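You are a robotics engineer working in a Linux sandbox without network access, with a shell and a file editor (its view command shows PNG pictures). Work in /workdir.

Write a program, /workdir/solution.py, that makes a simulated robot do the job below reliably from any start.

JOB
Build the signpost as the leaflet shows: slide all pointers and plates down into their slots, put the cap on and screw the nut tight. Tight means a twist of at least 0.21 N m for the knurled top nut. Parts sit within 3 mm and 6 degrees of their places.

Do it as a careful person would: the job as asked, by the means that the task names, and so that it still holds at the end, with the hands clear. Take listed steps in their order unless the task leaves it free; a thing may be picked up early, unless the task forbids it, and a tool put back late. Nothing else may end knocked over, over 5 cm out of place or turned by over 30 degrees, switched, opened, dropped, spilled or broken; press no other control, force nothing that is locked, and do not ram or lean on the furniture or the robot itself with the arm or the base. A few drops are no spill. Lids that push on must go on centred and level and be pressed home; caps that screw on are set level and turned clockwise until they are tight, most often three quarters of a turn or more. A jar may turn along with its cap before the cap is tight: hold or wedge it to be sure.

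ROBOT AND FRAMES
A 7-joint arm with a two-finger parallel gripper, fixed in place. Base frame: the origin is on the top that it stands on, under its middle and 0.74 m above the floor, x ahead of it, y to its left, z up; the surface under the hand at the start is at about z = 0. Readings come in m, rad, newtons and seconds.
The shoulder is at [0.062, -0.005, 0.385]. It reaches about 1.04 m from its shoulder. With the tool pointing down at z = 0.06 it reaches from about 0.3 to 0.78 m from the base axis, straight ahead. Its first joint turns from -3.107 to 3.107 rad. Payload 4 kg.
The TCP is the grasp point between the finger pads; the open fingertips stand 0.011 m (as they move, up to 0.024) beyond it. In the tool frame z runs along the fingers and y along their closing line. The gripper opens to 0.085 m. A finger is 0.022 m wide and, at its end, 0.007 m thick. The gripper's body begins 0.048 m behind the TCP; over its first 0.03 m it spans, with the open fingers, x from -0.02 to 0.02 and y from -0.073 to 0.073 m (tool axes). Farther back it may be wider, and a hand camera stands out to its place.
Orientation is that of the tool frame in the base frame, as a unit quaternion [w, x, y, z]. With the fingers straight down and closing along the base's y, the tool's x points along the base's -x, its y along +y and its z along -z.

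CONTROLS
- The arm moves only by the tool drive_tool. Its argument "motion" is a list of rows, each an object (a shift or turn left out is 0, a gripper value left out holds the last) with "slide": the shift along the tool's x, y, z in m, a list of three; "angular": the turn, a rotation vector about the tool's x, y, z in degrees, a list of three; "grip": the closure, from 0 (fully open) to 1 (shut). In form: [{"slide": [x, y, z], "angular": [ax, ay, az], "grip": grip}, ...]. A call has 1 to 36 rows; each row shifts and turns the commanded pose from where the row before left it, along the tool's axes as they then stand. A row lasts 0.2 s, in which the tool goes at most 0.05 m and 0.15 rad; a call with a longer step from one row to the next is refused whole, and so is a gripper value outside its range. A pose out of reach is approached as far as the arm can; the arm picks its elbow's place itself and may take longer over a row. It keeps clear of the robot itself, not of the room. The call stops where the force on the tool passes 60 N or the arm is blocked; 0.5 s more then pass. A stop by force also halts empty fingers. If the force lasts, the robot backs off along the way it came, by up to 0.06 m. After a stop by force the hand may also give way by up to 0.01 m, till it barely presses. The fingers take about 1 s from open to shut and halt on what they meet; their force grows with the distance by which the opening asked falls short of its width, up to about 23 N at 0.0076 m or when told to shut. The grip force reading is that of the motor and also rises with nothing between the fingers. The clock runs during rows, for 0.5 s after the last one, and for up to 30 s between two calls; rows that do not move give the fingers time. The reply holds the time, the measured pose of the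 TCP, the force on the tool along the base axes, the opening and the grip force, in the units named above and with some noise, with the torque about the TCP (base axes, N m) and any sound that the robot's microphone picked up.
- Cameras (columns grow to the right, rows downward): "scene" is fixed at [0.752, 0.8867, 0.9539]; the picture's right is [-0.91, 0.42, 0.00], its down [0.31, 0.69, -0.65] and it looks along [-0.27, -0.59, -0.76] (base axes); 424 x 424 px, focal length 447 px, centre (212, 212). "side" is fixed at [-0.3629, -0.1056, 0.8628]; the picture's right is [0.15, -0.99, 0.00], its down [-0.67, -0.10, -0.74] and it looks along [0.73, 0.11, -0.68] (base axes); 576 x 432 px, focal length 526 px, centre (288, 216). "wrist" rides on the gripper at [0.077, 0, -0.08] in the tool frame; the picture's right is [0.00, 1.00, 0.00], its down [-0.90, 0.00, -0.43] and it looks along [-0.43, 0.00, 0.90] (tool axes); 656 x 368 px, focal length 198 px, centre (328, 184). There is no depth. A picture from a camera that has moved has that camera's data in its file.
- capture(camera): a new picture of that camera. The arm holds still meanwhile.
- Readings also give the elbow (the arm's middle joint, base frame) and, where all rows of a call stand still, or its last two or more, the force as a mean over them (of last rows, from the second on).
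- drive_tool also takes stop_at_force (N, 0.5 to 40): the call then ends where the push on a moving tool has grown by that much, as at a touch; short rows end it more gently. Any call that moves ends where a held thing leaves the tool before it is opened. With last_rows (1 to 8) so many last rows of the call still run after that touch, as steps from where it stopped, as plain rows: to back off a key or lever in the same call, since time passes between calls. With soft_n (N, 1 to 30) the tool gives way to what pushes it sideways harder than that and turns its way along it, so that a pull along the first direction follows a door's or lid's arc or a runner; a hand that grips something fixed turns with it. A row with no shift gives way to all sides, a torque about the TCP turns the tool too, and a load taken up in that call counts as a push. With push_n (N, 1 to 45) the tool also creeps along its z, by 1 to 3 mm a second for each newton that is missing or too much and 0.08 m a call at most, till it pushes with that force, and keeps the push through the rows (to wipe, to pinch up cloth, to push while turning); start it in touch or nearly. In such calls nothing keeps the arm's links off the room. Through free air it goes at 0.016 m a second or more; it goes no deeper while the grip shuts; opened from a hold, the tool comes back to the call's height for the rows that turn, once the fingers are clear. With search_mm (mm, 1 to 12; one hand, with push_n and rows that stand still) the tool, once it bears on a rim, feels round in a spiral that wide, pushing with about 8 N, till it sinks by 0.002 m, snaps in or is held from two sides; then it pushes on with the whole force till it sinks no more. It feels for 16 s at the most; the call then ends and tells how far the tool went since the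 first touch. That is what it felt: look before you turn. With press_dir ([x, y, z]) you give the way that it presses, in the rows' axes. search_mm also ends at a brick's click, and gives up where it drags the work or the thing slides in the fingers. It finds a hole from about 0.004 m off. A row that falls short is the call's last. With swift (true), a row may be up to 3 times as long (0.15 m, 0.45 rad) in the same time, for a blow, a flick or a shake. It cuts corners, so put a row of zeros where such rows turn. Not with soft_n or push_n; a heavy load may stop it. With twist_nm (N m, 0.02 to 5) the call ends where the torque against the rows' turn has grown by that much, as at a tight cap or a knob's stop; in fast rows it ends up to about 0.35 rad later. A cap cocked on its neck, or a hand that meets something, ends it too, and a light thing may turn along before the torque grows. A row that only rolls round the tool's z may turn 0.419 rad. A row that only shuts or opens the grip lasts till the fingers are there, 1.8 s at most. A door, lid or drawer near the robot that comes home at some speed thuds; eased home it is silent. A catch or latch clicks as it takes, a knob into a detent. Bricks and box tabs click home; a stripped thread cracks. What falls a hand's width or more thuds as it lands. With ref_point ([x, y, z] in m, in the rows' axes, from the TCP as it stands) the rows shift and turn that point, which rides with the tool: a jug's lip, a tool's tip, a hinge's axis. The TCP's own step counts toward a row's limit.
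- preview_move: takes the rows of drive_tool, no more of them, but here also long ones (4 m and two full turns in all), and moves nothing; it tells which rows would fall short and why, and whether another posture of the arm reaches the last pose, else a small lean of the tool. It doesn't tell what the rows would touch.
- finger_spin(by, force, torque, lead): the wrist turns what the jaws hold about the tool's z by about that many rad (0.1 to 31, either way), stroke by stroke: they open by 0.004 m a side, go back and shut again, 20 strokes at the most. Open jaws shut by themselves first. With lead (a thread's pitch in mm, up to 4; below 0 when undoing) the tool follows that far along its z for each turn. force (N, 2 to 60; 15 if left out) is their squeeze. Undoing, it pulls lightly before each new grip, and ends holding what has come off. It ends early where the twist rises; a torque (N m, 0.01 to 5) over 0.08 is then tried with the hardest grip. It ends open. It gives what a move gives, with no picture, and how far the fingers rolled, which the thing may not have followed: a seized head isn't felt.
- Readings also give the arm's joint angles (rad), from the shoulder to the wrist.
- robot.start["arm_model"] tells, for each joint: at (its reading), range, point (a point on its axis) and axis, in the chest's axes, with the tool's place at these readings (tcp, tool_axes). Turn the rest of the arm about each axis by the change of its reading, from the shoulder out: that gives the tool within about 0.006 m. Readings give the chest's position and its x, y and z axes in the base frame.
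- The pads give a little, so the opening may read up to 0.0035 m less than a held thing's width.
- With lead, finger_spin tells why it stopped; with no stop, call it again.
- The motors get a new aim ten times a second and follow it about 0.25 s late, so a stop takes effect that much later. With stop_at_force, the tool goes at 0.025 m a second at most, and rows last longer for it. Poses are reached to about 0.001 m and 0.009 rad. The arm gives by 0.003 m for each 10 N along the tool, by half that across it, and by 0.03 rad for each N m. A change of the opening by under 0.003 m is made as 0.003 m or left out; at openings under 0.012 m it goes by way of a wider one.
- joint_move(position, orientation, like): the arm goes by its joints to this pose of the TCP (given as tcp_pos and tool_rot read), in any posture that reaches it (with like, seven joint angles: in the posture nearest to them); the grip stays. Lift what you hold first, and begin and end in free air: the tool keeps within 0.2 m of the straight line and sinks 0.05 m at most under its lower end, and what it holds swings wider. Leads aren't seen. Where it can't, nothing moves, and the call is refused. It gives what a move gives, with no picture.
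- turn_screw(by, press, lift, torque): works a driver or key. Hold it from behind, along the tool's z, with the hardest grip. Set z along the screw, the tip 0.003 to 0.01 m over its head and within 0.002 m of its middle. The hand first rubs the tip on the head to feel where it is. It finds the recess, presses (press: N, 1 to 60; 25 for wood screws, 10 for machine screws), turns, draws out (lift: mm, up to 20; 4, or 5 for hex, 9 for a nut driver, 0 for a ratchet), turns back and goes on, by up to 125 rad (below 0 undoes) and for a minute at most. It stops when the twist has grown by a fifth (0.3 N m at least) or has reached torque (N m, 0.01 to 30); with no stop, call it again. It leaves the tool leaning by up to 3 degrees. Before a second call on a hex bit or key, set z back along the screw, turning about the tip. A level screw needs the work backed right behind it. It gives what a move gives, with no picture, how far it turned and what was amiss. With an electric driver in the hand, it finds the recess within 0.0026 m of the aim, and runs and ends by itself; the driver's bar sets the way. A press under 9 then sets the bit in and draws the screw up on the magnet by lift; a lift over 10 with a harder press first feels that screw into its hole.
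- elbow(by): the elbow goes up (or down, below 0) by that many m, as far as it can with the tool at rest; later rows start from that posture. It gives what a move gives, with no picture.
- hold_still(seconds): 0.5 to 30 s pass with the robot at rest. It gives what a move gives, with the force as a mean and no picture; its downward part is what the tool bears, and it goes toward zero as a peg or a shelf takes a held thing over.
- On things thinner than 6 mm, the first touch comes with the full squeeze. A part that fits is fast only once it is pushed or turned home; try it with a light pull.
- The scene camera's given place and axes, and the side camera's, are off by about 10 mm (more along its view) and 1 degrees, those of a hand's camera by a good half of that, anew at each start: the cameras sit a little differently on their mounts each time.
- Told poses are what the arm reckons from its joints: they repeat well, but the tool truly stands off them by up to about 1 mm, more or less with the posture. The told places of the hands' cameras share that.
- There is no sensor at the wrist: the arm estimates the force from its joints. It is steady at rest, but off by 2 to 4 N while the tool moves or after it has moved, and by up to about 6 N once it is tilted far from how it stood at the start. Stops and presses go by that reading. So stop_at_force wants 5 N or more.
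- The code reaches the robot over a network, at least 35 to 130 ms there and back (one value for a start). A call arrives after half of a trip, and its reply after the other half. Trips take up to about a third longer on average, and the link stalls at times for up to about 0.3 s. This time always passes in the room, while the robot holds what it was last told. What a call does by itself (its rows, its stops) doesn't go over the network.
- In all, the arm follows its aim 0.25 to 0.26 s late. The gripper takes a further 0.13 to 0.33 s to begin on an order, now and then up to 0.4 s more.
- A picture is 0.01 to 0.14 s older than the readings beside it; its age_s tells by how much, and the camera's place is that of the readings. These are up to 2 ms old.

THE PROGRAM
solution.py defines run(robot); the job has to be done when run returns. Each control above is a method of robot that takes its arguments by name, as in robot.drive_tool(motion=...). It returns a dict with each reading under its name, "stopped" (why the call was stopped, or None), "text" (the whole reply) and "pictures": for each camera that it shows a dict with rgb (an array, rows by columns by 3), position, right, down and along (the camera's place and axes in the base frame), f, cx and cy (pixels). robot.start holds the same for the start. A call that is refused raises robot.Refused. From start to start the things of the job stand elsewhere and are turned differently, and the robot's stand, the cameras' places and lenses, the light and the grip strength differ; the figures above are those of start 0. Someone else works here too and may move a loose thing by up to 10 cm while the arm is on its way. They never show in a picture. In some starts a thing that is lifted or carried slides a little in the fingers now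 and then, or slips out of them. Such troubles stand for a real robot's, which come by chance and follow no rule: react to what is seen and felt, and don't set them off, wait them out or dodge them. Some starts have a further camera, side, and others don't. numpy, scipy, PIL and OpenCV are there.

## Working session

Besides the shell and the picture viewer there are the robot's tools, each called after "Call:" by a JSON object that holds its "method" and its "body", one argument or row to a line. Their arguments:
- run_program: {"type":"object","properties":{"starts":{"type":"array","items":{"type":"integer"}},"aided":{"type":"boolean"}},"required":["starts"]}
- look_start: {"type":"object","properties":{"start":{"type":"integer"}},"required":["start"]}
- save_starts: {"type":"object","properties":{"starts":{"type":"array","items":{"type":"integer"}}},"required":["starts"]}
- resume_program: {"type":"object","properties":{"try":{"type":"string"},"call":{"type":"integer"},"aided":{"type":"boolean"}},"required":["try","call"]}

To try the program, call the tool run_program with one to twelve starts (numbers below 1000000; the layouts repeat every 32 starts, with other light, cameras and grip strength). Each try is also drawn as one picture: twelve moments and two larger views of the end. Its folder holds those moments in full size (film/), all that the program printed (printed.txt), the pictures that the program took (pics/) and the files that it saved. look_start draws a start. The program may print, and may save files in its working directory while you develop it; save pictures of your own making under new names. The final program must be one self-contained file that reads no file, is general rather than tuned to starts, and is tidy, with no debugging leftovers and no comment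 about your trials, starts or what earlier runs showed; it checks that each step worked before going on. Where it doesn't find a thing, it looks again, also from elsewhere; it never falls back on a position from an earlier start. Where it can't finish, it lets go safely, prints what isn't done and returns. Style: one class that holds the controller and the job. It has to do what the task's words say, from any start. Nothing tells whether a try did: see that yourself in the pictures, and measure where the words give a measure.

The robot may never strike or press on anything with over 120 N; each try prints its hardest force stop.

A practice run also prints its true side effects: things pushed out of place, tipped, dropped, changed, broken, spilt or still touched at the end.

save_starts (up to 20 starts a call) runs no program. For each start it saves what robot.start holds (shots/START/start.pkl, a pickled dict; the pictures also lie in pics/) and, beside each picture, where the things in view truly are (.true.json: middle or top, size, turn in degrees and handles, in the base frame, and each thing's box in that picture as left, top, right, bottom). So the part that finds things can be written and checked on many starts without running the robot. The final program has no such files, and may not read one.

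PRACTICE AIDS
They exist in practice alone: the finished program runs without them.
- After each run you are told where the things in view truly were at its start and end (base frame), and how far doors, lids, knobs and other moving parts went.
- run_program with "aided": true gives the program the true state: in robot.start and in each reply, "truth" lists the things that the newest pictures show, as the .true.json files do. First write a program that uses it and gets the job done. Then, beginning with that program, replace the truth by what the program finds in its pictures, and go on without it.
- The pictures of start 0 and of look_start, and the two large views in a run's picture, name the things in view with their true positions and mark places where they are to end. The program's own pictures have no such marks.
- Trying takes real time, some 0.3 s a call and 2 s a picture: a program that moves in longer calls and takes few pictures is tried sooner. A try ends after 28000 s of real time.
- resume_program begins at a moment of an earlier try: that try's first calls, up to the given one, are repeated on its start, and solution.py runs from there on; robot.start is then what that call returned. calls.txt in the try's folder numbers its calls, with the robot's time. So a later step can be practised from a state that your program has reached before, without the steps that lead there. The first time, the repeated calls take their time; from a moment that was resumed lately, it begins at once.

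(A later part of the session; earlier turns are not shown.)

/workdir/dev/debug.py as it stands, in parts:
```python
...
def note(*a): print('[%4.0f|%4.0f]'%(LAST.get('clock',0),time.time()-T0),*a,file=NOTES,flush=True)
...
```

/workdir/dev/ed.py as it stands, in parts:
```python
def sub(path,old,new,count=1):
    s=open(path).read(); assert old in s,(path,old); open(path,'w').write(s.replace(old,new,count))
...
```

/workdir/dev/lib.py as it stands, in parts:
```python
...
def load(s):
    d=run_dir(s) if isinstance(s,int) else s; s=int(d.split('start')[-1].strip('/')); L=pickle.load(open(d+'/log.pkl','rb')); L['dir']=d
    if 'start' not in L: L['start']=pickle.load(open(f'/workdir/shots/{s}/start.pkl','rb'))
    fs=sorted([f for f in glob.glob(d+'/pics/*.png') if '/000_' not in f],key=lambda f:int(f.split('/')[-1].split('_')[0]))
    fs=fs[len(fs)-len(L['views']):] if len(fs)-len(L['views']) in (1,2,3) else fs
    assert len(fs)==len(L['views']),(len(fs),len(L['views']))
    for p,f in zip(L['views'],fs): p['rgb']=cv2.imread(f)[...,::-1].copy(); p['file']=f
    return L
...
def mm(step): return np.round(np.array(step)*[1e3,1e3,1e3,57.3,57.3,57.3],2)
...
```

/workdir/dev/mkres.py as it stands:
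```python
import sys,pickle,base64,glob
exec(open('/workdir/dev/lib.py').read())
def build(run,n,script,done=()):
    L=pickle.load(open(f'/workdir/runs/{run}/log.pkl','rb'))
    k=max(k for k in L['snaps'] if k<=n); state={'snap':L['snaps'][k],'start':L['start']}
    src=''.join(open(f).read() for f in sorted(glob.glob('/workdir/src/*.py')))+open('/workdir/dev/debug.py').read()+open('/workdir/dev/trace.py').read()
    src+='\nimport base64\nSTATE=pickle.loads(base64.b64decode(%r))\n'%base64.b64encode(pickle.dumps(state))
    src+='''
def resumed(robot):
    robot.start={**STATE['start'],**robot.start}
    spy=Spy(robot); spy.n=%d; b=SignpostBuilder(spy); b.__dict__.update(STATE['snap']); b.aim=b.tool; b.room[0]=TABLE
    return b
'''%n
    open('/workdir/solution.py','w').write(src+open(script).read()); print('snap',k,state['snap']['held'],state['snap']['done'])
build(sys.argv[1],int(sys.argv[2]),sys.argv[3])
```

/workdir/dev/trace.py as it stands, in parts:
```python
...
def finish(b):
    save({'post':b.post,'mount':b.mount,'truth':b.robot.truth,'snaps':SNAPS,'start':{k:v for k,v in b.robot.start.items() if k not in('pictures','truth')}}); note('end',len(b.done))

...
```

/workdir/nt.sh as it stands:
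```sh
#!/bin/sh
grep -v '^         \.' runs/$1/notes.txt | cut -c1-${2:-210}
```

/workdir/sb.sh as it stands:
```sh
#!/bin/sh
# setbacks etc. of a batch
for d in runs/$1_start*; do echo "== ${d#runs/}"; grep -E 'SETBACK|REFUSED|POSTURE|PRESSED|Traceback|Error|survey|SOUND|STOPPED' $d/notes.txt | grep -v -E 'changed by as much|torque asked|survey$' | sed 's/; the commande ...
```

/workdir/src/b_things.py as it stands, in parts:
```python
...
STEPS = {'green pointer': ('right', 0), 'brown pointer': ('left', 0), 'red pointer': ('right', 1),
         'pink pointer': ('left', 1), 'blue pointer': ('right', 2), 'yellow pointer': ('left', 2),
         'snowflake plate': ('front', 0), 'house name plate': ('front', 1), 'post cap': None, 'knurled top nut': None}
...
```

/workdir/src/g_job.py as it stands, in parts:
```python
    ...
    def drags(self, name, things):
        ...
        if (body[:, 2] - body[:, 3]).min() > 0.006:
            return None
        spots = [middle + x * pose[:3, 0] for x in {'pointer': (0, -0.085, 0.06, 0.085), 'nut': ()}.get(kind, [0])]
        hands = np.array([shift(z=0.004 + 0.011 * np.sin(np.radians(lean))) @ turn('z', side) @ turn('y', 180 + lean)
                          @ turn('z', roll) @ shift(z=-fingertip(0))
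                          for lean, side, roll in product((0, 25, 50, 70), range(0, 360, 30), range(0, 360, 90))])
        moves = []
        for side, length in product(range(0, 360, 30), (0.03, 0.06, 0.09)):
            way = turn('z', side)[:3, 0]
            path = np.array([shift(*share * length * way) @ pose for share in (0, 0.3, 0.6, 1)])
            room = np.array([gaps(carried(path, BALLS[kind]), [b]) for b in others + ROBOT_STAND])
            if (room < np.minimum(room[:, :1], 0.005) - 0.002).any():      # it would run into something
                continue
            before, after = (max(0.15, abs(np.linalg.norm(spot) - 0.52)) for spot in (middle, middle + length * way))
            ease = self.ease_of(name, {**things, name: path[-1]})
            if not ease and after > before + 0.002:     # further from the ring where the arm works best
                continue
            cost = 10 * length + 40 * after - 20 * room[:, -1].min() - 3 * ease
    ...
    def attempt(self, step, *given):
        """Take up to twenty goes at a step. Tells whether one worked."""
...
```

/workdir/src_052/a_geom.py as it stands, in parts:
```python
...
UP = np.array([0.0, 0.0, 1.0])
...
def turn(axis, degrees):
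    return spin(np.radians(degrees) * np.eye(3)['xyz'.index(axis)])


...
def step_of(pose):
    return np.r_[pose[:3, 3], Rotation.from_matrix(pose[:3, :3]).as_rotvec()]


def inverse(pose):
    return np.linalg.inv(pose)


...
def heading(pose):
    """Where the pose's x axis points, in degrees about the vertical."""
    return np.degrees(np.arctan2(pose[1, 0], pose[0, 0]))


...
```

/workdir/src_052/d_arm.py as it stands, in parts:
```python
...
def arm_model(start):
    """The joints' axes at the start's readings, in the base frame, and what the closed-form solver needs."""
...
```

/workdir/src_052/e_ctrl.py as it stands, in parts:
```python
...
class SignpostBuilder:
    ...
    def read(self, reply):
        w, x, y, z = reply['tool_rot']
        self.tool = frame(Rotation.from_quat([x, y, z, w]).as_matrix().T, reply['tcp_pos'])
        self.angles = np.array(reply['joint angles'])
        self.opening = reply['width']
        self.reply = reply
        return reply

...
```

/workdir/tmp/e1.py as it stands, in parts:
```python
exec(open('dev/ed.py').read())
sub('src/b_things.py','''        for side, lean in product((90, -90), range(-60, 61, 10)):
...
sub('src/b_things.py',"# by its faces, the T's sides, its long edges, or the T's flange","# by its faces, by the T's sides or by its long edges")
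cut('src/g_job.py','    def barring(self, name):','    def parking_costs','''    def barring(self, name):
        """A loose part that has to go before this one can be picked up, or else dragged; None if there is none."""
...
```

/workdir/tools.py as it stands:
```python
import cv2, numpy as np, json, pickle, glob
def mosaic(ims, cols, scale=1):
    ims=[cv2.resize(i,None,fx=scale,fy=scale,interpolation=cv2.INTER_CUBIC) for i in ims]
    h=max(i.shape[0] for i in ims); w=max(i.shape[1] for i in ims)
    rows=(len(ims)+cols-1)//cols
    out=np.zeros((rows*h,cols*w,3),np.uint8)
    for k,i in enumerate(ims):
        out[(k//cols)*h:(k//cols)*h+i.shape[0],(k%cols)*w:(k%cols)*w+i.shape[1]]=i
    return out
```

```bash
cd /workdir && export OMP_NUM_THREADS=1 OPENBLAS_NUM_THREADS=1 && python - <<'E'
exec(open('dev/ed.py').read())
sub('src/g_job.py',"""            way = turn('z', side)[:3, 0]
            path""","""            way = turn('z', heading(pose) + side)[:3, 0]
            path""")
E
python tmp/noT.py
```

```text
052_start111 174 brown pointer [0.319 0.358 0.004] [-0.02  1.   -0.01] drag at x102 by [-0.025 -0.017] lean 0 cost -3.9 (10s) -> ease 2
052_start112 310 red pointer [-0.076 -0.405  0.001] [ 0.   -1.    0.01] ease 2
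052_start113 288 blue pointer [ 0.7   -0.588  0.018] [-0.17  0.97  0.15] drag at x155 by [-0.005  0.03 ] lean 25 cost 12.3 (6s) -> drag at x97 by [-0.028  0.01 ] lean 25 cost 5.2 (6s) -> ease 2
052_start115 177 brown pointer [0.484 0.219 0.01 ] [-0.01 -0.99  0.13] drag at x17 by [0.048 0.036] lean 0 cost 0.7 (12s) -> ease 1
029_start19 152 brown pointer [0.483 0.218 0.01 ] [-0.   -0.99  0.13] drag at x17 by [0.048 0.036] lean 0 cost 0.7 (11s) -> ease 1
029_start18 140 red pointer [0.756 0.2   0.011] [-0.06 -0.99  0.09] ease 1
029_start18 300 blue pointer [0.525 0.351 0.012] [ 0.03 -1.    0.02] drag at x18 by [-0.071  0.055] lean 25 cost -2.5 (12s) -> ease 2
030_start49 553 blue pointer [ 0.7   -0.588  0.017] [-0.14  0.98  0.15] drag at x157 by [-0.005  0.03 ] lean 25 cost 12.4 (6s) -> drag at x98 by [-0.019  0.023] lean 25 cost 5.1 (4s) -> ease 2
023_start20 162 red pointer [0.85  0.228 0.017] [-0.07  0.99  0.15] drag at x101 by [-0.071 -0.055] lean 25 cost 9.2 (16s) -> drag at x101 by [-0.034 -0.083] lean 25 cost 6.4 (10s) -> drag at x101 by [-0.071 -0.055] lean 0 cost -2.6 (19s) -> ease 2
023_start19 214 brown pointer [0.483 0.218 0.01 ] [-0.   -0.99  0.12] drag at x17 by [0.048 0.036] lean 0 cost 0.7 (12s) -> ease 1
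052_start119 127 green pointer [0.119 0.23  0.005] [-0.03  1.   -0.05] drag at x159 by [0.019 0.023] lean 25 cost 7.1 (2s) -> drag at x99 by [-0.023  0.019] lean 25 cost 6.8 (0s) -> drag at x99 by [0.01  0.059] lean 25 cost -1.6 (2s) -> ease 2
```

```bash
cd /workdir && export OMP_NUM_THREADS=1 OPENBLAS_NUM_THREADS=1 && cat > tmp/r1.py <<'E'
def run(robot):
    b=resumed(robot); b.read(robot.start); b.aim=b.tool
    try:
        todo=[n for n in STEPS if n not in b.done]
        if b.on_post: todo=todo[:2]
        else: todo=todo[:1]
        for n in todo: note('BUILT',n,b.attempt(b.build,n))
    except Exception: note(traceback.format_exc())
    finally: finish(b)
E
python dev/mkres.py 052_start115 161 tmp/r1.py; ./nt.sh 052_start113 150 | awk '$0~/ 2[5-9][0-9] /' | head -20;  ./nt.sh 052_start111 150 | awk '$0~/\] 1[4-8][0-9] /' | head
```

```text
snap 160 None []
[ 512| 938] 257  gauge (x42 z25 l-0) w 0.004 [-0.1  0.2  1.   0.  -0.6  0.1] d[-1  0  0] yaw-0 tilt1/0 m 0.64
[ 520| 951] 269   steps 8 sight [0.1 0.2] [0.3 0.3] [0.2 0.3]
[ 528| 960] 272  let go
[ 532| 965] 275 height pink pointer -2 d[0 0 2] yaw-0 tilt0/1
[ 544| 989] 281 locate blue pointer d[-1 -1 -1] yaw-0 tilt82/81 0.8 0.73/0.51
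[ 559|1005] 288  picked (x2 z0 l0* T) last [0.82, 1, 0.79]
[ 572|1028] 297  gauge (x2 z0 l0* T) w 0.0044 [ 0.2  0.   0.  -0.  -0.1 -0. ] d[-5  8 23] yaw3 tilt90/89 m 0.1
[ 309| 629] 142 height green pointer -2 d[1 0 2] yaw0 tilt0/1
[ 331| 667] 149 locate brown pointer d[ 1  0 -1] yaw0 tilt0/0 0.76 0.82/0.61
[ 350| 690] 157  picked (x42 z19 l-0) last [0.45, 1, 0.6]
[ 352| 692] 158 SETBACK the arm stopped: the held thing left the tool @ build fit_in over_seat go_to_best travel swing
[ 379| 731] 166 locate brown pointer d[ 0  0 -1] yaw1 tilt91/90 0.6 0.81/0.61
[ 394| 747] 174  picked (x2 z0 l0* T) last [0.57, 1, 0.74]
[ 394| 766] 174   explored 3
[ 416| 802] 184  gauge (x2 z0 l0* T) w 0.0039 [0.6 0.  1.6 0.  0.1 0. ] d[ 4 -4 26] yaw-1 tilt90/91 m 0.12
[ 424| 812] 189  let go
[ 424| 812] 189  parked
```

Call:
{"method": "resume_program", "body": {
  "try": "052_start115",
  "call": 161,
  "aided": true
}}

```text
start 115: the program ran to its end; ended at 663 s after 137 calls; force stops 0; side effects: none; picture: runs/053_start115/film.png
truly, at the start (base frame, m): yellow pointer middle [0.615, 0.17, 0.028], turned 62.0 degrees; pink pointer middle [0.379, -0.039, 0.028], turned -88.0 degrees; brown pointer middle [0.483, 0.218, 0.01], turned -143.0 degrees; blue pointer middle [0.879, 0.348, 0.033], turned -54.0 degrees; red pointer middle [0.578, 0.562, 0.028], turned -126.0 degrees; green pointer middle [0.917, 0.5, 0.028], turned 61.0 degrees; snowflake plate middle [0.483, 0.161, 0.051], turned -52.0 degrees; house name plate middle [0.412, 0.106, 0.051], turned -52.0 degrees; post cap middle [0.636, 0.397, 0.008], turned -48.0 degrees; knurled top nut middle [0.585, 0.45, 0.013], turned 74.0 degrees
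truly, at the end (base frame, m): yellow pointer middle [0.615, 0.17, 0.028], turned 62.0 degrees; pink pointer middle [0.379, -0.039, 0.028], turned -88.0 degrees; brown pointer middle [0.386, 0.231, 0.076], turned -135.0 degrees; blue pointer middle [0.57, -0.007, 0.028], turned 180.0 degrees; red pointer middle [0.578, 0.562, 0.028], turned -126.0 degrees; green pointer middle [0.547, 0.392, 0.076], turned 45.0 degrees; snowflake plate middle [0.483, 0.162, 0.051], turned -52.0 degrees; house name plate middle [0.412, 0.106, 0.051], turned -52.0 degrees; post cap middle [0.636, 0.397, 0.008], turned -48.0 degrees; knurled top nut middle [0.715, 0.134, 0.013], turned 66.0 degrees; plate stand middle [0.448, 0.134, 0.013], turned 38.0 degrees; pointer stand middle [0.244, 0.046, 0.014], turned 45.0 degrees
Setback: no hold on the brown pointer was in reach.
Setback: no hold on the brown pointer was in reach.
```

```bash
cd /workdir && ./nt.sh 053_start115 200; export OMP_NUM_THREADS=1; python dev/mkres.py 052_start119 113 tmp/r1.py
```

```text
[ 350| 266] 163 height green pointer -1 d[0 0 2] yaw-0 tilt0/1
[ 350| 266] BUILT green pointer True
[ 375| 300] 169 locate brown pointer d[0 0 3] yaw-0 tilt82/83 0.55 0.73/0.51
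[ 403| 334] call 176 drive_tool STOPPED stopped in row 9: the force on the tool changed by as much as was asked; the commanded pose now lies on the row's line, as far along as the tool got
[ 406| 338] 178 DRAGGED brown pointer [0.59  0.297 0.018]
[ 406| 338] 178 SETBACK no hold on the brown pointer was in reach @ build fetch pick
[ 434| 372] 186 locate brown pointer d[0 0 0] yaw-0 tilt84/83 0.64 0.79/0.55
[ 446| 393] 187   explored 3
[ 465| 410] call 193 drive_tool STOPPED stopped in row 6: the force on the tool changed by as much as was asked; the commanded pose now lies on the row's line, as far along as the tool got
[ 468| 415] 195 DRAGGED brown pointer [0.615 0.316 0.01 ]
[ 468| 415] 195 SETBACK no hold on the brown pointer was in reach @ build fetch pick
[ 486| 440] 202 locate brown pointer d[-1  0  0] yaw-1 tilt90/90 0.57 0.53/0.77
[ 504| 457] 210  picked (x35 z0 l15* edge) last [0.54, 1, 0.86]
[ 504| 460] 210   explored 4
[ 522| 485] 221  gauge (x35 z0 l15* edge) w 0.0547 [-0.3  0.1  1.8  0.2 -0.4  0.1] d[ 0  0 -1] yaw45 tilt90/90 m 0.79
[ 528| 493] call 224 drive_tool STOPPED stopped in row 8: the force on the tool changed by as much as was asked; the commanded pose now lies on the row's line, as far along as the tool got
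[ 531| 497] 226  let go
[ 531| 497] 226  parked
[ 545| 512] 233 locate brown pointer d[-1  0 -1] yaw34 tilt90/90 0.8 0.79/0.57
[ 549| 517] 234   explored 5
[ 572| 536] 245  picked (x72 z19 l40) last [0.54, 1, 0.88]
[ 587| 557] 254  gauge (x72 z19 l40) w 0.004 [-0.8  0.1  0.3  0.   0.5  0. ] d[ 0  0 -1] yaw-0 tilt1/0 m 0.86
[ 593| 564] call 257 drive_tool STOPPED stopped in row 8: the force on the tool changed by as much as was asked; the commanded pose now lies on the row's line, as far along as the tool got
[ 596| 567] 259  let go
[ 596| 567] 259  parked
[ 608| 578] 263 locate brown pointer d[-1  0  0] yaw0 tilt0/0 0.8 0.81/0.58
[ 630| 598] 271  picked (x42 z19 l10) last [0.37, 1, 0.68]
[ 642| 615] 279  gauge (x42 z19 l10) w 0.004 [-0.4  0.1  0.7  0.   0.1  0. ] d[-1  0 -1] yaw-0 tilt0/0 m 0.77
[ 651| 629] 292   steps 9 sight [ 0.1 -0.1] [ 0.  -0.1] [0.  0.1]
[ 658| 638] 295  let go
[ 663| 643] 298 height brown pointer -2 d[0 0 2] yaw-0 tilt0/1
[ 663| 643] BUILT brown pointer True
[ 663| 643] end 2
snap 113 None []
```

Call:
{"method": "resume_program", "body": {
  "try": "052_start119",
  "call": 113,
  "aided": true
}}

```text
start 119: the program ran to its end; ended at 625 s after 173 calls; force stops 0; side effects: sign green is still touched; picture: runs/054_start119/film.png
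truly, at the start (base frame, m): yellow pointer middle [0.372, 0.148, 0.028], turned 127.0 degrees; pink pointer middle [0.211, -0.058, 0.028], turned -137.0 degrees; brown pointer middle [0.23, -0.3, 0.04], turned -74.0 degrees; blue pointer middle [0.278, 0.518, 0.04], turned -85.0 degrees; red pointer middle [0.097, 0.439, 0.028], turned 79.0 degrees; green pointer middle [0.235, 0.136, 0.034], turned 116.0 degrees; snowflake plate middle [0.33, 0.01, 0.051], turned 0.0 degrees; house name plate middle [0.33, -0.08, 0.051], turned 0.0 degrees; post cap middle [0.42, -0.039, 0.008], turned 3.0 degrees; knurled top nut middle [0.132, 0.238, 0.013], turned 35.0 degrees
truly, at the end (base frame, m): yellow pointer middle [0.372, 0.148, 0.028], turned 127.0 degrees; pink pointer middle [0.211, -0.058, 0.028], turned -137.0 degrees; brown pointer middle [0.23, -0.3, 0.04], turned -74.0 degrees; blue pointer middle [0.278, 0.518, 0.04], turned -85.0 degrees; red pointer middle [0.097, 0.439, 0.028], turned 79.0 degrees; green pointer middle [0.547, -0.459, 0.122], turned 62.0 degrees; snowflake plate middle [0.33, 0.01, 0.051], turned 0.0 degrees; house name plate middle [0.33, -0.08, 0.051], turned 0.0 degrees; post cap middle [0.42, -0.039, 0.008], turned 3.0 degrees; knurled top nut middle [0.41, 0.301, 0.013], turned -19.0 degrees; pointer stand middle [0.255, -0.289, 0.014], turned 102.0 degrees
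Setback: no hold on the green pointer was in reach.
Setback: no hold on the green pointer was in reach.
Setback: no hold on the green pointer was in reach.
Setback: the arm stopped: stopped in row 5: the held thing left the tool; the commanded pose is now the measured one.
Setback: the arm stopped: it fell short.
Setback: the arm stopped: it fell short.
Setback: the arm stopped: it fell short.
Setback: the arm stopped: it fell short.
Setback: the arm stopped: it fell short.
Setback: the arm stopped: it fell short.
Setback: the arm stopped: it fell short.
Setback: the arm stopped: it fell short.
Setback: the arm stopped: it fell short.
Setback: the arm stopped: it fell short.
Setback: the arm stopped: it fell short.
Setback: the arm stopped: it fell short.
Setback: the arm stopped: it fell short.
Setback: the arm stopped: it fell short.
Setback: the arm stopped: it fell short.
Setback: the arm stopped: it fell short.
```

```bash
cd /workdir && ./nt.sh 054_start119 220 | head -70; tail -40 runs/054_start119/calls.txt | tr '\n' ';'
```

```text
[ 315| 281] 122 locate green pointer d[-1 -1 -1] yaw0 tilt93/90 0.78 0.71/0.58
[ 326| 292] call 126 drive_tool STOPPED stopped in row 7: the force on the tool changed by as much as was asked; the commanded pose now lies on the row's line, as far along as the tool got
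[ 328| 295] 128 DRAGGED green pointer [0.121 0.153 0.007]
[ 328| 295] 128 SETBACK no hold on the green pointer was in reach @ build fetch pick
[ 346| 324] 133 locate green pointer d[ 0 -1  0] yaw-0 tilt91/90 0.81 0.71/0.54
[ 355| 333] call 137 drive_tool STOPPED stopped in row 7: the force on the tool changed by as much as was asked; the commanded pose now lies on the row's line, as far along as the tool got
[ 358| 336] 139 DRAGGED green pointer [0.096 0.17  0.008]
[ 358| 336] 139 SETBACK no hold on the green pointer was in reach @ build fetch pick
[ 376| 368] 145 locate green pointer d[-1 -2  1] yaw1 tilt90/90 0.81 0.75/0.56
[ 387| 383] call 149 drive_tool STOPPED stopped in row 7: the force on the tool changed by as much as was asked; the commanded pose now lies on the row's line, as far along as the tool got
[ 392| 390] 151 DRAGGED green pointer [0.113 0.255 0.009]
[ 392| 390] 151 SETBACK no hold on the green pointer was in reach @ build fetch pick
[ 412| 424] 157 locate green pointer d[-1 -2  0] yaw0 tilt91/90 0.82 0.71/0.55
[ 429| 439] call 166 drive_tool STOPPED stopped in row 5: the held thing left the tool; the commanded pose is now the measured one
[ 429| 439] 166 SETBACK the arm stopped: stopped in row 5: the held thing left the tool @ build fetch pick move
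[ 448| 467] 172 locate green pointer d[-1 -1  0] yaw-0 tilt90/90 0.79 0.74/0.58
[ 462| 480] 179  picked (x35 z0 l15* edge) last [0.87, 1, 0.88]
[ 480| 511] 188  gauge (x35 z0 l15* edge) w 0.0549 [-0.   0.   1.8  0.   0.  -0. ] d[-3 -2 44] yaw-180 tilt90/90 m 0.31
[ 481| 513] 189 SETBACK the arm stopped: it fell short @ build fetch park move
[ 490| 532] 197  gauge (x35 z0 l15* edge) w 0.0549 [ 1.7 -0.   0.2  0.  -2.8 -0. ] d[-4 -4 45] yaw-2 tilt90/90 m 0.32
[ 492| 534] 198 SETBACK the arm stopped: it fell short @ build fetch park move
[ 501| 552] 206  gauge (x35 z0 l15* edge) w 0.0549 [ 2.5 -0.1 -2.6  0.  -6.4 -0.1] d[-3 -3 46] yaw-1 tilt90/90 m 0.31
[ 503| 554] 207 SETBACK the arm stopped: it fell short @ build fetch park move
[ 511| 570] 213 SETBACK the arm stopped: it fell short @ build fetch park gauge move
[ 521| 588] 219 SETBACK the arm stopped: it fell short @ build fetch park gauge move
[ 529| 605] 225 SETBACK the arm stopped: it fell short @ build fetch park gauge move
[ 539| 622] 231 SETBACK the arm stopped: it fell short @ build fetch park gauge move
[ 548| 640] 237 SETBACK the arm stopped: it fell short @ build fetch park gauge move
[ 558| 657] 243 SETBACK the arm stopped: it fell short @ build fetch park gauge move
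[ 567| 675] 249 SETBACK the arm stopped: it fell short @ build fetch park gauge move
[ 576| 691] 255 SETBACK the arm stopped: it fell short @ build fetch park gauge move
[ 586| 709] 261 SETBACK the arm stopped: it fell short @ build fetch park gauge move
[ 595| 725] 267 SETBACK the arm stopped: it fell short @ build fetch park gauge move
[ 604| 742] 273 SETBACK the arm stopped: it fell short @ build fetch park gauge move
[ 614| 757] 279 SETBACK the arm stopped: it fell short @ build fetch park gauge move
[ 623| 772] 285 SETBACK the arm stopped: it fell short @ build fetch park gauge move
[ 625| 774] BUILT green pointer False
[ 625| 774] end 0
247 565.5 s drive_tool;248 565.6 s capture;249 567.0 s drive_tool;250 568.8 s drive_tool;251 573.7 s joint_move;252 573.7 s capture;253 574.9 s drive_tool;254 574.9 s capture;255 576.3 s drive_tool;256 578.0 s drive_tool;257 582.9 s joint_move;258 583.0 s capture;259 584.3 s drive_tool;260 584.4 s capture;261 585.8 s drive_tool;262 587.6 s drive_tool;263 592.4 s joint_move;264 592.4 s capture;265 593.6 s drive_tool;266 593.6 s capture;267 595.0 s drive_tool;268 596.8 s drive_tool;269 601.7 s joint_move;270 601.7 s capture;271 603.1 s drive_tool;272 603.1 s capture;273 604.5 s drive_tool;274 606.2 s drive_tool;275 611.1 s joint_move;276 611.1 s capture;277 612.4 s drive_tool;278 612.5 s capture;279 613.9 s drive_tool;280 615.6 s drive_tool;281 620.2 s joint_move;282 620.3 s capture;283 621.6 s drive_tool;284 621.7 s capture;285 623.0 s drive_tool;286 624.9 s drive_tool;
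```

```bash
cd /workdir && export OMP_NUM_THREADS=1 OPENBLAS_NUM_THREADS=1 && cat > tmp/a.py <<'E'
exec(open('dev/lib.py').read())
L=pickle.load(open('runs/054_start119/log.pkl','rb'))
for n in list(range(181,192))+list(range(208,215)):
    if n in L['snaps']:
        s=L['snaps'][n]; print(n,s['angles'].round(2),s['tool'][:3,3].round(3),s['tool'][:3,2].round(2),mm(step_of(inverse(s['aim'])@s['tool'])))
print(arm_model(L['start']).limits)
E
python tmp/a.py; grep -h -A1 -E 'picked \(x[0-9]+ z0 l[-0-9]+\* edge' runs/0[2-5]*/notes.txt | grep -v '^--' | grep -v explored | sed -E 's/^\[[^]]*\] //' | awk '/picked/{h=$3" "$5; next} {print h, $0}' | sed -E 's/\(x[0-9]+ z0 l[-0-9]+\* edge\)//; s/call [0-9]+//; s/ [0-9]+  gauge//' | cut -c1-130 | sort -V | head -150
```

```text
181 [ 1.34  0.55 -0.06  1.99  0.05  0.9   0.02] [0.122 0.302 0.189] [-0.04 -0.29 -0.96] [ 0.03 -0.23 -0.36  0.01 -0.1   0.01]
182 [ 0.55  1.05  0.    1.42  0.61  1.2  -1.19] [0.527 0.089 0.114] [-0.04 -0.65 -0.76] [-0.28  0.26 -0.43  0.08  0.    0.15]
184 [-0.28  1.56  0.01  0.84  1.21  1.53 -2.42] [ 0.52  -0.436  0.081] [-0.48 -0.84 -0.26] [ 0.59 -0.28  0.29  0.08  0.11  0.02]
186 [-0.27  1.44  0.02  1.08  1.21  1.49 -2.54] [ 0.488 -0.421  0.102] [-0.48 -0.84 -0.26] [-0.21  0.12 -0.29  0.13  0.03  0.05]
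188 [-0.28  1.66  0.04  0.56  1.18  1.59 -2.24] [ 0.552 -0.45   0.08 ] [-0.48 -0.84 -0.25] [ 5.19 -0.13 -1.15 -0.07  0.42 -0.24]
189 [-0.28  1.56  0.    0.84  1.22  1.53 -2.42] [ 0.52  -0.435  0.08 ] [-0.48 -0.84 -0.26] [ 0.1   0.03 -0.35  0.08  0.11  0.02]
190 [-0.28  1.57  0.01  0.81  1.21  1.55 -2.4 ] [ 0.522 -0.436  0.08 ] [-0.49 -0.84 -0.25] [ 0.  0.  0. -0. -0. -0.]
191 [-0.28  1.52  0.02  0.88  1.21  1.52 -2.42] [ 0.519 -0.436  0.096] [-0.48 -0.84 -0.26] [-0.  0.  0.  0. -0. -0.]
208 [-0.26  1.67  0.05  0.68  1.24  1.63 -2.38] [ 0.522 -0.438  0.078] [-0.5  -0.86 -0.14] [ 0.  0. -0. -0. -0.  0.]
209 [-0.26  1.61  0.06  0.78  1.24  1.6  -2.4 ] [ 0.518 -0.44   0.092] [-0.5  -0.86 -0.15] [ 0. -0.  0. -0.  0. -0.]
211 [-0.27  1.65  0.03  0.74  1.26  1.61 -2.41] [ 0.517 -0.439  0.078] [-0.5  -0.85 -0.15] [ 0.92  0.05 -0.33 -0.16  0.05  0.1 ]
213 [-0.26  1.53  0.03  1.    1.25  1.58 -2.55] [ 0.486 -0.423  0.099] [-0.5  -0.85 -0.15] [ 0.12  0.58 -0.25 -0.17 -0.04 -0.04]
214 [-0.28  1.78  0.08  0.38  1.24  1.67 -2.19] [ 0.55  -0.456  0.078] [-0.5  -0.85 -0.14] [ 0.  0.  0. -0.  0.  0.]
[[-3.05433  3.05433]
 [-2.19911  2.19911]
 [-3.05433  3.05433]
 [ 0.03491  2.53073]
 [-3.05433  3.05433]
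 [-2.04204  2.04204]
 [-3.05433  3.05433]]
(x35 l15*  w 0.0548 [ 0.8  0.   2.6 -0.1 -0.1  0.3] d[-1 -1  2] yaw24 tilt90/90 m 0.8
(x35 l15*  w 0.0548 [-0.4  0.   1.   0.  -2.2  0.2] d[ 0 -1 -1] yaw-5 tilt90/90 m 0.74
(x35 l15*  w 0.0549 [-0.   0.   1.8  0.   0.  -0. ] d[-3 -2 44] yaw-180 tilt90/90 m 0.31
(x35 l45*  w 0.0548 [-0.1 -0.3  0.8 -0.1 -0.  -0.1] d[0 0 0] yaw-8 tilt90/90 m 1.04
(x55 l15*  joint_move STOPPED the held thing left the tool; the commanded pose is now the measured one
(x55 l30*  w 0.0548 [-1.1 -0.   3.4  0.   0.4  0.2] d[ 0 -1 -3] yaw-55 tilt90/90 m 0.9
(x55 l30*  w 0.0552 [-1.3 -0.   2.   0.1 -0.1  0.2] d[-2  1  0] yaw0 tilt78/78 m 0.76
(x75 l15*  w 0.0552 [-2.3 -0.3  3.2  0.   0.  -0. ] d[ 0 -1  1] yaw-1 tilt116/121 m 0.57
(x75 l30*  joint_move STOPPED the held thing left the tool; the commanded pose is now the measured one
(x75 l-0* REFUSED joint_move it found no way there; nothing moved from [ 0.18  0.52 -0.06  1.3   0.06  1.35  0.82] to [ 0.82  0.94
(x75 l-0*  w 0.0548 [ 1.  -0.2  2.9  0.  -4.4 -0.1] d[ 2 -1  5] yaw-1 tilt90/90 m 0.88
(x75 l-0*  w 0.0549 [ 0.3 -0.   2.9  0.   0.  -0.1] d[ 1 -1 -1] yaw-0 tilt90/90 m 0.8
(x95 l15*  joint_move STOPPED the held thing left the tool; the commanded pose is now the measured one
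(x95 l15*  joint_move STOPPED the held thing left the tool; the commanded pose is now the measured one
(x95 l15*  w 0.0547 [ 0.7  0.1 -0.1 -0.  -0.2  0.1] d[1 2 0] yaw-60 tilt90/90 m 0.74
(x95 l15*  w 0.0548 [-3.  -0.1  4.4 -0.1  0.5  0.1] d[0 0 0] yaw-4 tilt90/90 m 0.77
(x95 l15*  w 0.0549 [-0.3  0.1  0.7 -0.1  0.4  0. ] d[ 1 -1  1] yaw-15 tilt90/90 m 0.87
(x95 l15*  w 0.0551 [ 1.   0.1  0.6  0.  -0.8  0.3] d[1 1 0] yaw-5 tilt90/90 m 0.83
(x95 l15*  w 0.0552 [-0.4  0.   2.1 -0.   0.   0. ] d[ 0 -1  1] yaw-151 tilt90/90 m 0.86
(x95 l-0*  joint_move STOPPED the held thing left the tool; the commanded pose is now the measured one
(x95 l-0*  joint_move STOPPED the held thing left the tool; the commanded pose is now the measured one
(x95 l-0*  joint_move STOPPED the held thing left the tool; the commanded pose is now the measured one
(x95 l-0*  joint_move STOPPED the held thing left the tool; the commanded pose is now the measured one
(x95 l-0*  w 0.0547 [ 0.1 -0.1  0.2 -0.  -0.6 -0. ] d[ 0 -1  0] yaw-19 tilt90/90 m 0.78
(x95 l-0*  w 0.0547 [ 0.5  0.2  1.1 -0.  -0.1  0. ] d[1 0 0] yaw-40 tilt90/90 m 0.84
(x95 l-0*  w 0.0547 [-0.3  0.1  1.1  0.   0.1  0. ] d[1 0 0] yaw-153 tilt90/90 m 0.92
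(x95 l-0*  w 0.0547 [-0.3  0.   1.2  0.  -0.2 -0.1] d[1 1 2] yaw34 tilt90/90 m 0.76
(x95 l-0*  w 0.0547 [-0.6  0.   2.7 -0.  -0.2 -0. ] d[ 1  0 -1] yaw-147 tilt90/90 m 0.8
(x95 l-0*  w 0.0548 [0.  0.1 1.1 0.  0.3 0.1] d[1 0 0] yaw11 tilt90/90 m 0.92
(x95 l-0*  w 0.0548 [ 0.1 -0.1  0.8 -0.  -0.1 -0.1] d[1 0 0] yaw10 tilt90/90 m 0.95
(x95 l-0*  w 0.0548 [ 0.2  0.   0.3  0.   0.2 -0.2] d[-1  1 -1] yaw10 tilt90/90 m 0.85
(x95 l-0*  w 0.0548 [ 4.3  0.2  1.2  0.1 -0.4  0.1] d[-3  1 -1] yaw-159 tilt90/90 m 0.78
(x95 l-0*  w 0.0548 [-0.6  0.1  0.3 -0.   1.2 -0.1] d[ 0  1 -2] yaw158 tilt90/90 m 0.84
(x95 l-0*  w 0.0548 [-0.8 -0.1  1.5 -0.1 -0.1 -0. ] d[ 0  0 -2] yaw-40 tilt90/90 m 0.84
(x95 l-0*  w 0.0548 [-5.7  0.1  4.  -0.   0.   0. ] d[1 0 1] yaw9 tilt90/90 m 0.91
(x95 l-0*  w 0.0549 [ 0.3  0.1  2.2 -0.   0.1  0. ] d[ 2 -1  0] yaw153 tilt90/90 m 0.88
(x95 l-0*  w 0.0549 [-0.4  0.   1.7  0.   0.1 -0.1] d[-1  0 -1] yaw-37 tilt90/90 m 0.94
(x95 l-0*  w 0.0549 [-2.3  0.2  4.7 -0.1  0.1  0. ] d[1 0 0] yaw15 tilt90/90 m 0.8
(x95 l-0*  w 0.0551 [-0.2 -0.2  3.2  0.   0.1 -0.1] d[ 1  2 -2] yaw63 tilt90/89 m 0.93
(x95 l-0*  w 0.0551 [-0.3 -0.1  0.8 -0.1 -0.3  0. ] d[0 0 0] yaw-81 tilt90/90 m 0.9
(x95 l-0*  w 0.0552 [ 0.1 -0.   1.   0.   0.5 -0.2] d[-1 -3  1] yaw4 tilt90/90 m 0.91
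(x95 l-0*  w 0.0552 [-0.2 -0.1  0.7  0.  -0.2 -0.2] d[1 0 1] yaw-18 tilt90/89 m 0.94
(x95 l-0*  w 0.0553 [-0.8 -0.   2.3 -0.   0.4 -0.3] d[2 0 0] yaw28 tilt90/90 m 0.88
(x115 l-0*  w 0.0548 [-0.4 -0.1  0.8  0.1 -0.1  0.2] d[0 0 0] yaw63 tilt90/90 m 0.81
(x115 l-0*  w 0.0549 [ 0.2 -0.   0.9 -0.   0.1 -0. ] d[ 2  0 -1] yaw40 tilt90/90 m 0.93
(x115 l-0*  w 0.0551 [-1.   0.1  3.9 -0.   0.  -0.3] d[ 1  0 -1] yaw-113 tilt90/90 m 0.82
(x115 l-0*  w 0.0552 [-0.4 -0.3  3.7  0.1 -0.1  0. ] d[ 0  0 -3] yaw162 tilt90/90 m 0.93
(x115 l-0*  w 0.0552 [-0.6  0.   2.3 -0.  -0.2  0.2] d[ 1 -1  0] yaw4 tilt90/90 m 0.91
(x115 l-0*  w 0.0553 [-0.6  0.1  3.2 -0.   0.1 -0.7] d[ 1  0 -1] yaw2 tilt89/89 m 0.71
(x135 l-0*  joint_move STOPPED the held thing left the tool; the commanded pose is now the measured one
(x155 l15*  w 0.0547 [-0.7 -0.2  0.1  0.   0.4  0.2] d[1 0 0] yaw1 tilt90/90 m 0.74
(x155 l-0*  w 0.0547 [ 1.8  0.2  5.3  0.   1.  -0.1] d[ 2 -1 -1] yaw43 tilt90/90 m 0.86
(x175 l15* 265 SETBACK no clear way for the arm @ attempt build fetch park go_to_best
(x175 l15*  w 0.0547 [-0.9 -0.   2.8 -0.   0.4  0.2] d[ 1 -1 -2] yaw-1 tilt90/90 m 0.73
(x175 l15*  w 0.0548 [1.3 0.  2.7 0.  0.1 0. ] d[-43  24 -19] yaw48 tilt90/90 m 0.22
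(x175 l-0*  drive_tool STOPPED stopped in row 3: the held thing left the tool; the commanded pose is now the measured one
(x175 l-0*  w 0.0548 [-0.1  0.1  2.9 -0.  -0.2 -0.1] d[0 0 0] yaw-76 tilt90/90 m 0.96
(x175 l-0*  w 0.0552 [ 0.   0.5  4.5 -0.1  0.4  0.1] d[-2  0  3] yaw154 tilt90/90 m 0.68
```

```bash
cd /workdir && export OMP_NUM_THREADS=1 && cat > tmp/r2.py <<'E'
def run(robot):
    b=resumed(robot); b.read(robot.start); b.aim=b.tool
    try:
        d=(-UP@b.tool[:3,:3]*0.005).tolist()
        r=robot.preview_move(motion=[{'slide':d}]*8); note(r['text'])
        for k in range(5):
            r=b.read(robot.drive_tool(motion=[{'slide':d}])); note(b.tool[:3,3].round(4),b.angles,r['force'],r['stopped']); 
        note(r['text'])
        robot.capture(camera='scene')
    except Exception: note(traceback.format_exc())
E
python dev/mkres.py 054_start119 188 tmp/r2.py
```

```text
snap 188 green pointer []
```

Call:
{"method": "resume_program", "body": {
  "try": "054_start119",
  "call": 188,
  "aided": true
}}

```text
start 119: the program ran to its end; ended at 486 s after 7 calls; force stops 0; side effects: none; picture: runs/055_start119/film.png
truly, at the start (base frame, m): yellow pointer middle [0.372, 0.148, 0.028], turned 127.0 degrees; pink pointer middle [0.211, -0.058, 0.028], turned -137.0 degrees; brown pointer middle [0.23, -0.3, 0.04], turned -74.0 degrees; blue pointer middle [0.278, 0.518, 0.04], turned -85.0 degrees; red pointer middle [0.097, 0.439, 0.028], turned 79.0 degrees; green pointer middle [0.235, 0.136, 0.034], turned 116.0 degrees; snowflake plate middle [0.33, 0.01, 0.051], turned 0.0 degrees; house name plate middle [0.33, -0.08, 0.051], turned 0.0 degrees; post cap middle [0.42, -0.039, 0.008], turned 3.0 degrees; knurled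 top nut middle [0.132, 0.238, 0.013], turned 35.0 degrees
truly, at the end (base frame, m): yellow pointer middle [0.372, 0.148, 0.028], turned 127.0 degrees; pink pointer middle [0.211, -0.058, 0.028], turned -137.0 degrees; brown pointer middle [0.23, -0.3, 0.04], turned -74.0 degrees; blue pointer middle [0.278, 0.518, 0.04], turned -85.0 degrees; red pointer middle [0.127, 0.434, 0.005], turned 80.0 degrees; green pointer middle [0.071, 0.394, 0.011], turned 132.0 degrees; snowflake plate middle [0.33, 0.01, 0.051], turned 0.0 degrees; house name plate middle [0.33, -0.08, 0.051], turned 0.0 degrees; post cap middle [0.42, -0.039, 0.008], turned 3.0 degrees; knurled top nut middle [0.41, 0.301, 0.013], turned -19.0 degrees; pointer stand middle [0.255, -0.289, 0.014], turned 102.0 degrees; plate stand middle [0.33, -0.035, 0.013], turned 90.0 degrees
```

```bash
cd /workdir && cat runs/055_start119/notes.txt | cut -c1-600
```

```text
[   0| 168] every row is in reach
[   0| 168] [ 0.5196 -0.4352  0.0748] [-0.279  1.567  0.014  0.824  1.203  1.531 -2.412] [2.8, 1.7, 1.7] None
[   0| 169] [ 0.5199 -0.4351  0.0702] [-0.279  1.58   0.016  0.812  1.201  1.531 -2.412] [1.0, 1.7, 0.9] None
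[   0| 169] [ 0.5203 -0.4352  0.0651] [-0.278  1.592  0.017  0.798  1.199  1.531 -2.41 ] [0.6, 2.1, 1.5] None
[   0| 170] [ 0.52   -0.4352  0.06  ] [-0.278  1.604  0.019  0.785  1.199  1.531 -2.41 ] [2.5, 1.9, 1.9] None
[   0| 171] [ 0.5194 -0.435   0.0554] [-0.276  1.614  0.019  0.778  1.197  1.529 -2.412] [2.8, 2.5, 2.8] None
[   0| 171] clock: 486.1
tcp_pos: [0.5194, -0.435, 0.0554]
tool_rot: [-0.527, -0.398, 0.687, -0.303]
force: [2.8, 2.5, 2.8]
ft_torque: [0.3, -0.27, 0.07]
width: 0.0
gripper_force: 0.0
joint angles: [-0.276, 1.614, 0.019, 0.778, 1.197, 1.529, -2.412]
elbow: [0.463, -0.1199, 0.3669]
joints allow a turn about the tool's z of: [0.698, -5.411]
chest position: [0.0, 0.0, 0.3849]
chest axes: [[1.0, 0.0, 0.0], [0.0, 1.0, 0.0], [0.0, 0.0, 1.0]]
```

```bash
cd /workdir && ./nt.sh 052_start114 200 | awk '{n=$0; sub(/^\[[^]]*\] (call )?/,"",n); n+=0} n>=290 && n<=440' | head -70; ./sb.sh 052 170 | grep -v -E 'start11[459]' | awk '/^==/{p=1} p' | grep -E '==|REFUSED' | head -40
```

```text
[ 605|1035] 299  gauge (x15 z26 l70) w 0.064 [ 0.1 -0.2 -0.4  0.1  0.3 -0. ] d[ 0 -1 -1] yaw-1 tilt0/0 m 0.62
[ 615|1050] 313   steps 10 sight [-0.3 -0.1] [-0.1  0. ] [-0. -0.]
[ 626|1061] 316  let go
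[ 629|1064] 318 height snowflake plate 0.0 d[0 0 0] yaw-1 tilt0/0
[ 640|1081] 324 locate house name plate d[0 0 1] yaw-0 tilt0/0 0.62 
[ 640|1082] 324 SETBACK no hold on the house name plate was in reach @ build fetch pick
[ 656|1106] 328   explored 3
[ 666|1115] 333 locate house name plate d[ 0 -1  0] yaw-1 tilt1/0 0.57 
[ 666|1115] 333 SETBACK no hold on the house name plate was in reach @ build fetch pick
[ 680|1130] 338   explored 3
[ 691|1142] 343 locate house name plate d[ 0 -2  0] yaw-1 tilt1/0 0.56 
[ 691|1142] 343 SETBACK no hold on the house name plate was in reach @ build fetch pick
[ 695|1147] 344   explored 3
[ 708|1158] 349   explored 3
[ 719|1170] 354 locate house name plate d[ 0 -2  1] yaw-1 tilt1/0 0.57 
[ 719|1170] 354 SETBACK no hold on the house name plate was in reach @ build fetch pick
[ 723|1177] 355   explored 2
[ 734|1186] 359   explored 3
[ 745|1197] 364 locate house name plate d[ 0 -1  0] yaw-1 tilt1/0 0.57 
[ 745|1198] 364 SETBACK no hold on the house name plate was in reach @ build fetch pick
[ 759|1212] 369   explored 3
[ 770|1224] 374 locate house name plate d[ 0 -2  0] yaw-1 tilt1/0 0.56 
[ 770|1225] 374 SETBACK no hold on the house name plate was in reach @ build fetch pick
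[ 774|1233] 375   explored 3
[ 785|1242] 380   explored 3
[ 797|1255] 385 locate house name plate d[ 0 -1  0] yaw-1 tilt1/0 0.57 
[ 797|1255] 385 SETBACK no hold on the house name plate was in reach @ build fetch pick
[ 801|1264] 386   explored 2
[ 811|1273] 390   explored 2
[ 819|1282] 394 locate house name plate d[ 0 -2  0] yaw-1 tilt1/0 0.56 
[ 819|1282] 394 SETBACK no hold on the house name plate was in reach @ build fetch pick
[ 822|1287] 395   explored 3
[ 832|1295] call 397 POSTURE [-0.   -0.05 -0.22  2.43 -1.62  0.54 -1.84] [ 0.13 -0.05 -0.09  2.43 -1.62  0.53 -1.85]
[ 838|1300] 400   explored 3
[ 853|1315] 406 locate house name plate d[ 0 -1  0] yaw-1 tilt0/0 0.57 
[ 856|1318] 407   explored 4
[ 882|1340] 419  picked (x15 z26 l80*) last [0.79, 1, 0.67]
[ 896|1365] 428  gauge (x15 z26 l80*) w 0.0636 [-0.4 -0.1  0.6  0.1 -0.1  0.1] d[ 0  0 -1] yaw-0 tilt1/1 m 0.67
[ 905|1375] 433  let go
[ 905|1375] 433  parked
[ 916|1391] 439 locate house name plate d[0 0 0] yaw0 tilt0/0 0.67 
== 052_start111
[ 450] REFUSED joint_move it found no way there; nothing moved from [-0.44  0.8   0.01  1.65 -0.01  0.72 -0.04] to [-0.74  0.63 -0.48  2.03 -1.06  0.69 -1.41] [0.533 0.05
[ 450] REFUSED joint_move it found no way there; nothing moved from [-0.44  0.8   0.01  1.65 -0.01  0.72 -0.04] to [-1.04  0.47 -0.97  2.4  -2.11  0.65 -2.78] [0.52  0.12
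== 052_start112
== 052_start113
[ 262] REFUSED joint_move it found no way there; nothing moved from [-0.41  1.06 -1.09  1.4  -0.47  1.3   2.  ] to [-0.23  1.26 -0.32  2.08 -0.52  1.5   2.76] [0.158 0.18
[ 262] REFUSED joint_move it found no way there; nothing moved from [-0.41  1.06 -1.09  1.4  -0.47  1.3   2.  ] to [-0.81  1.1  -0.96  2.06 -0.95  1.88  2.64] [0.282 0.09
[1246] REFUSED joint_move it found no way there; nothing moved from [ 1.54 -0.12  0.89  1.75  0.02  0.94  0.15] to [ 1.47  0.29  1.13  2.22 -1.07  0.51  1.25] [0.419 0.26
== 052_start116
== 052_start117
== 052_start118
== 052_start120
[ 107] REFUSED joint_move it found no way there; nothing moved from [ 0.97  0.67 -0.03  2.36  1.42  0.63  1.42] to [ 1.32  0.21 -0.32  1.51  0.59  1.48  1.43] [0.211 0.39
[ 121] REFUSED joint_move it found no way there; nothing moved from [ 1.55  0.61 -0.04  2.03  0.9   0.72  0.8 ] to [ 1.29  0.21 -0.36  1.51  0.6   1.49  1.42] [0.211 0.39
[ 121] REFUSED joint_move it found no way there; nothing moved from [ 1.55  0.61 -0.04  2.03  0.9   0.72  0.8 ] to [ 1.29  0.21 -0.36  1.51  0.6   1.49  1.42] [0.211 0.39
[ 121] REFUSED joint_move it found no way there; nothing moved from [ 1.55  0.61 -0.04  2.03  0.9   0.72  0.8 ] to [ 1.46  0.38 -0.16  1.9   0.7   1.01  1.11] [0.211 0.39
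[ 121] REFUSED joint_move it found no way there; nothing moved from [ 1.55  0.61 -0.04  2.03  0.9   0.72  0.8 ] to [ 1.29  0.21 -0.36  1.51  0.6   1.49  1.42] [0.211 0.39
[ 121] REFUSED joint_move it found no way there; nothing moved from [ 1.55  0.61 -0.04  2.03  0.9   0.72  0.8 ] to [ 1.46  0.38 -0.16  1.9   0.7   1.01  1.11] [0.211 0.39
[ 121] REFUSED joint_move it found no way there; nothing moved from [ 1.55  0.61 -0.04  2.03  0.9   0.72  0.8 ] to [ 1.29  0.21 -0.36  1.51  0.6   1.49  1.42] [0.211 0.39
[ 121] REFUSED joint_move it found no way there; nothing moved from [ 1.55  0.61 -0.04  2.03  0.9   0.72  0.8 ] to [ 1.46  0.38 -0.16  1.9   0.7   1.01  1.11] [0.211 0.39
[ 121] REFUSED joint_move it found no way there; nothing moved from [ 1.55  0.61 -0.04  2.03  0.9   0.72  0.8 ] to [ 1.29  0.21 -0.36  1.51  0.6   1.49  1.42] [0.211 0.39
[ 121] REFUSED joint_move it found no way there; nothing moved from [ 1.55  0.61 -0.04  2.03  0.9   0.72  0.8 ] to [ 1.46  0.38 -0.16  1.9   0.7   1.01  1.11] [0.211 0.39
[ 121] REFUSED joint_move it found no way there; nothing moved from [ 1.55  0.61 -0.04  2.03  0.9   0.72  0.8 ] to [ 1.29  0.21 -0.36  1.51  0.6   1.49  1.42] [0.211 0.39
[ 121] REFUSED joint_move it found no way there; nothing moved from [ 1.55  0.61 -0.04  2.03  0.9   0.72  0.8 ] to [ 1.46  0.38 -0.16  1.9   0.7   1.01  1.11] [0.211 0.39
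== 052_start121
== 052_start122
```

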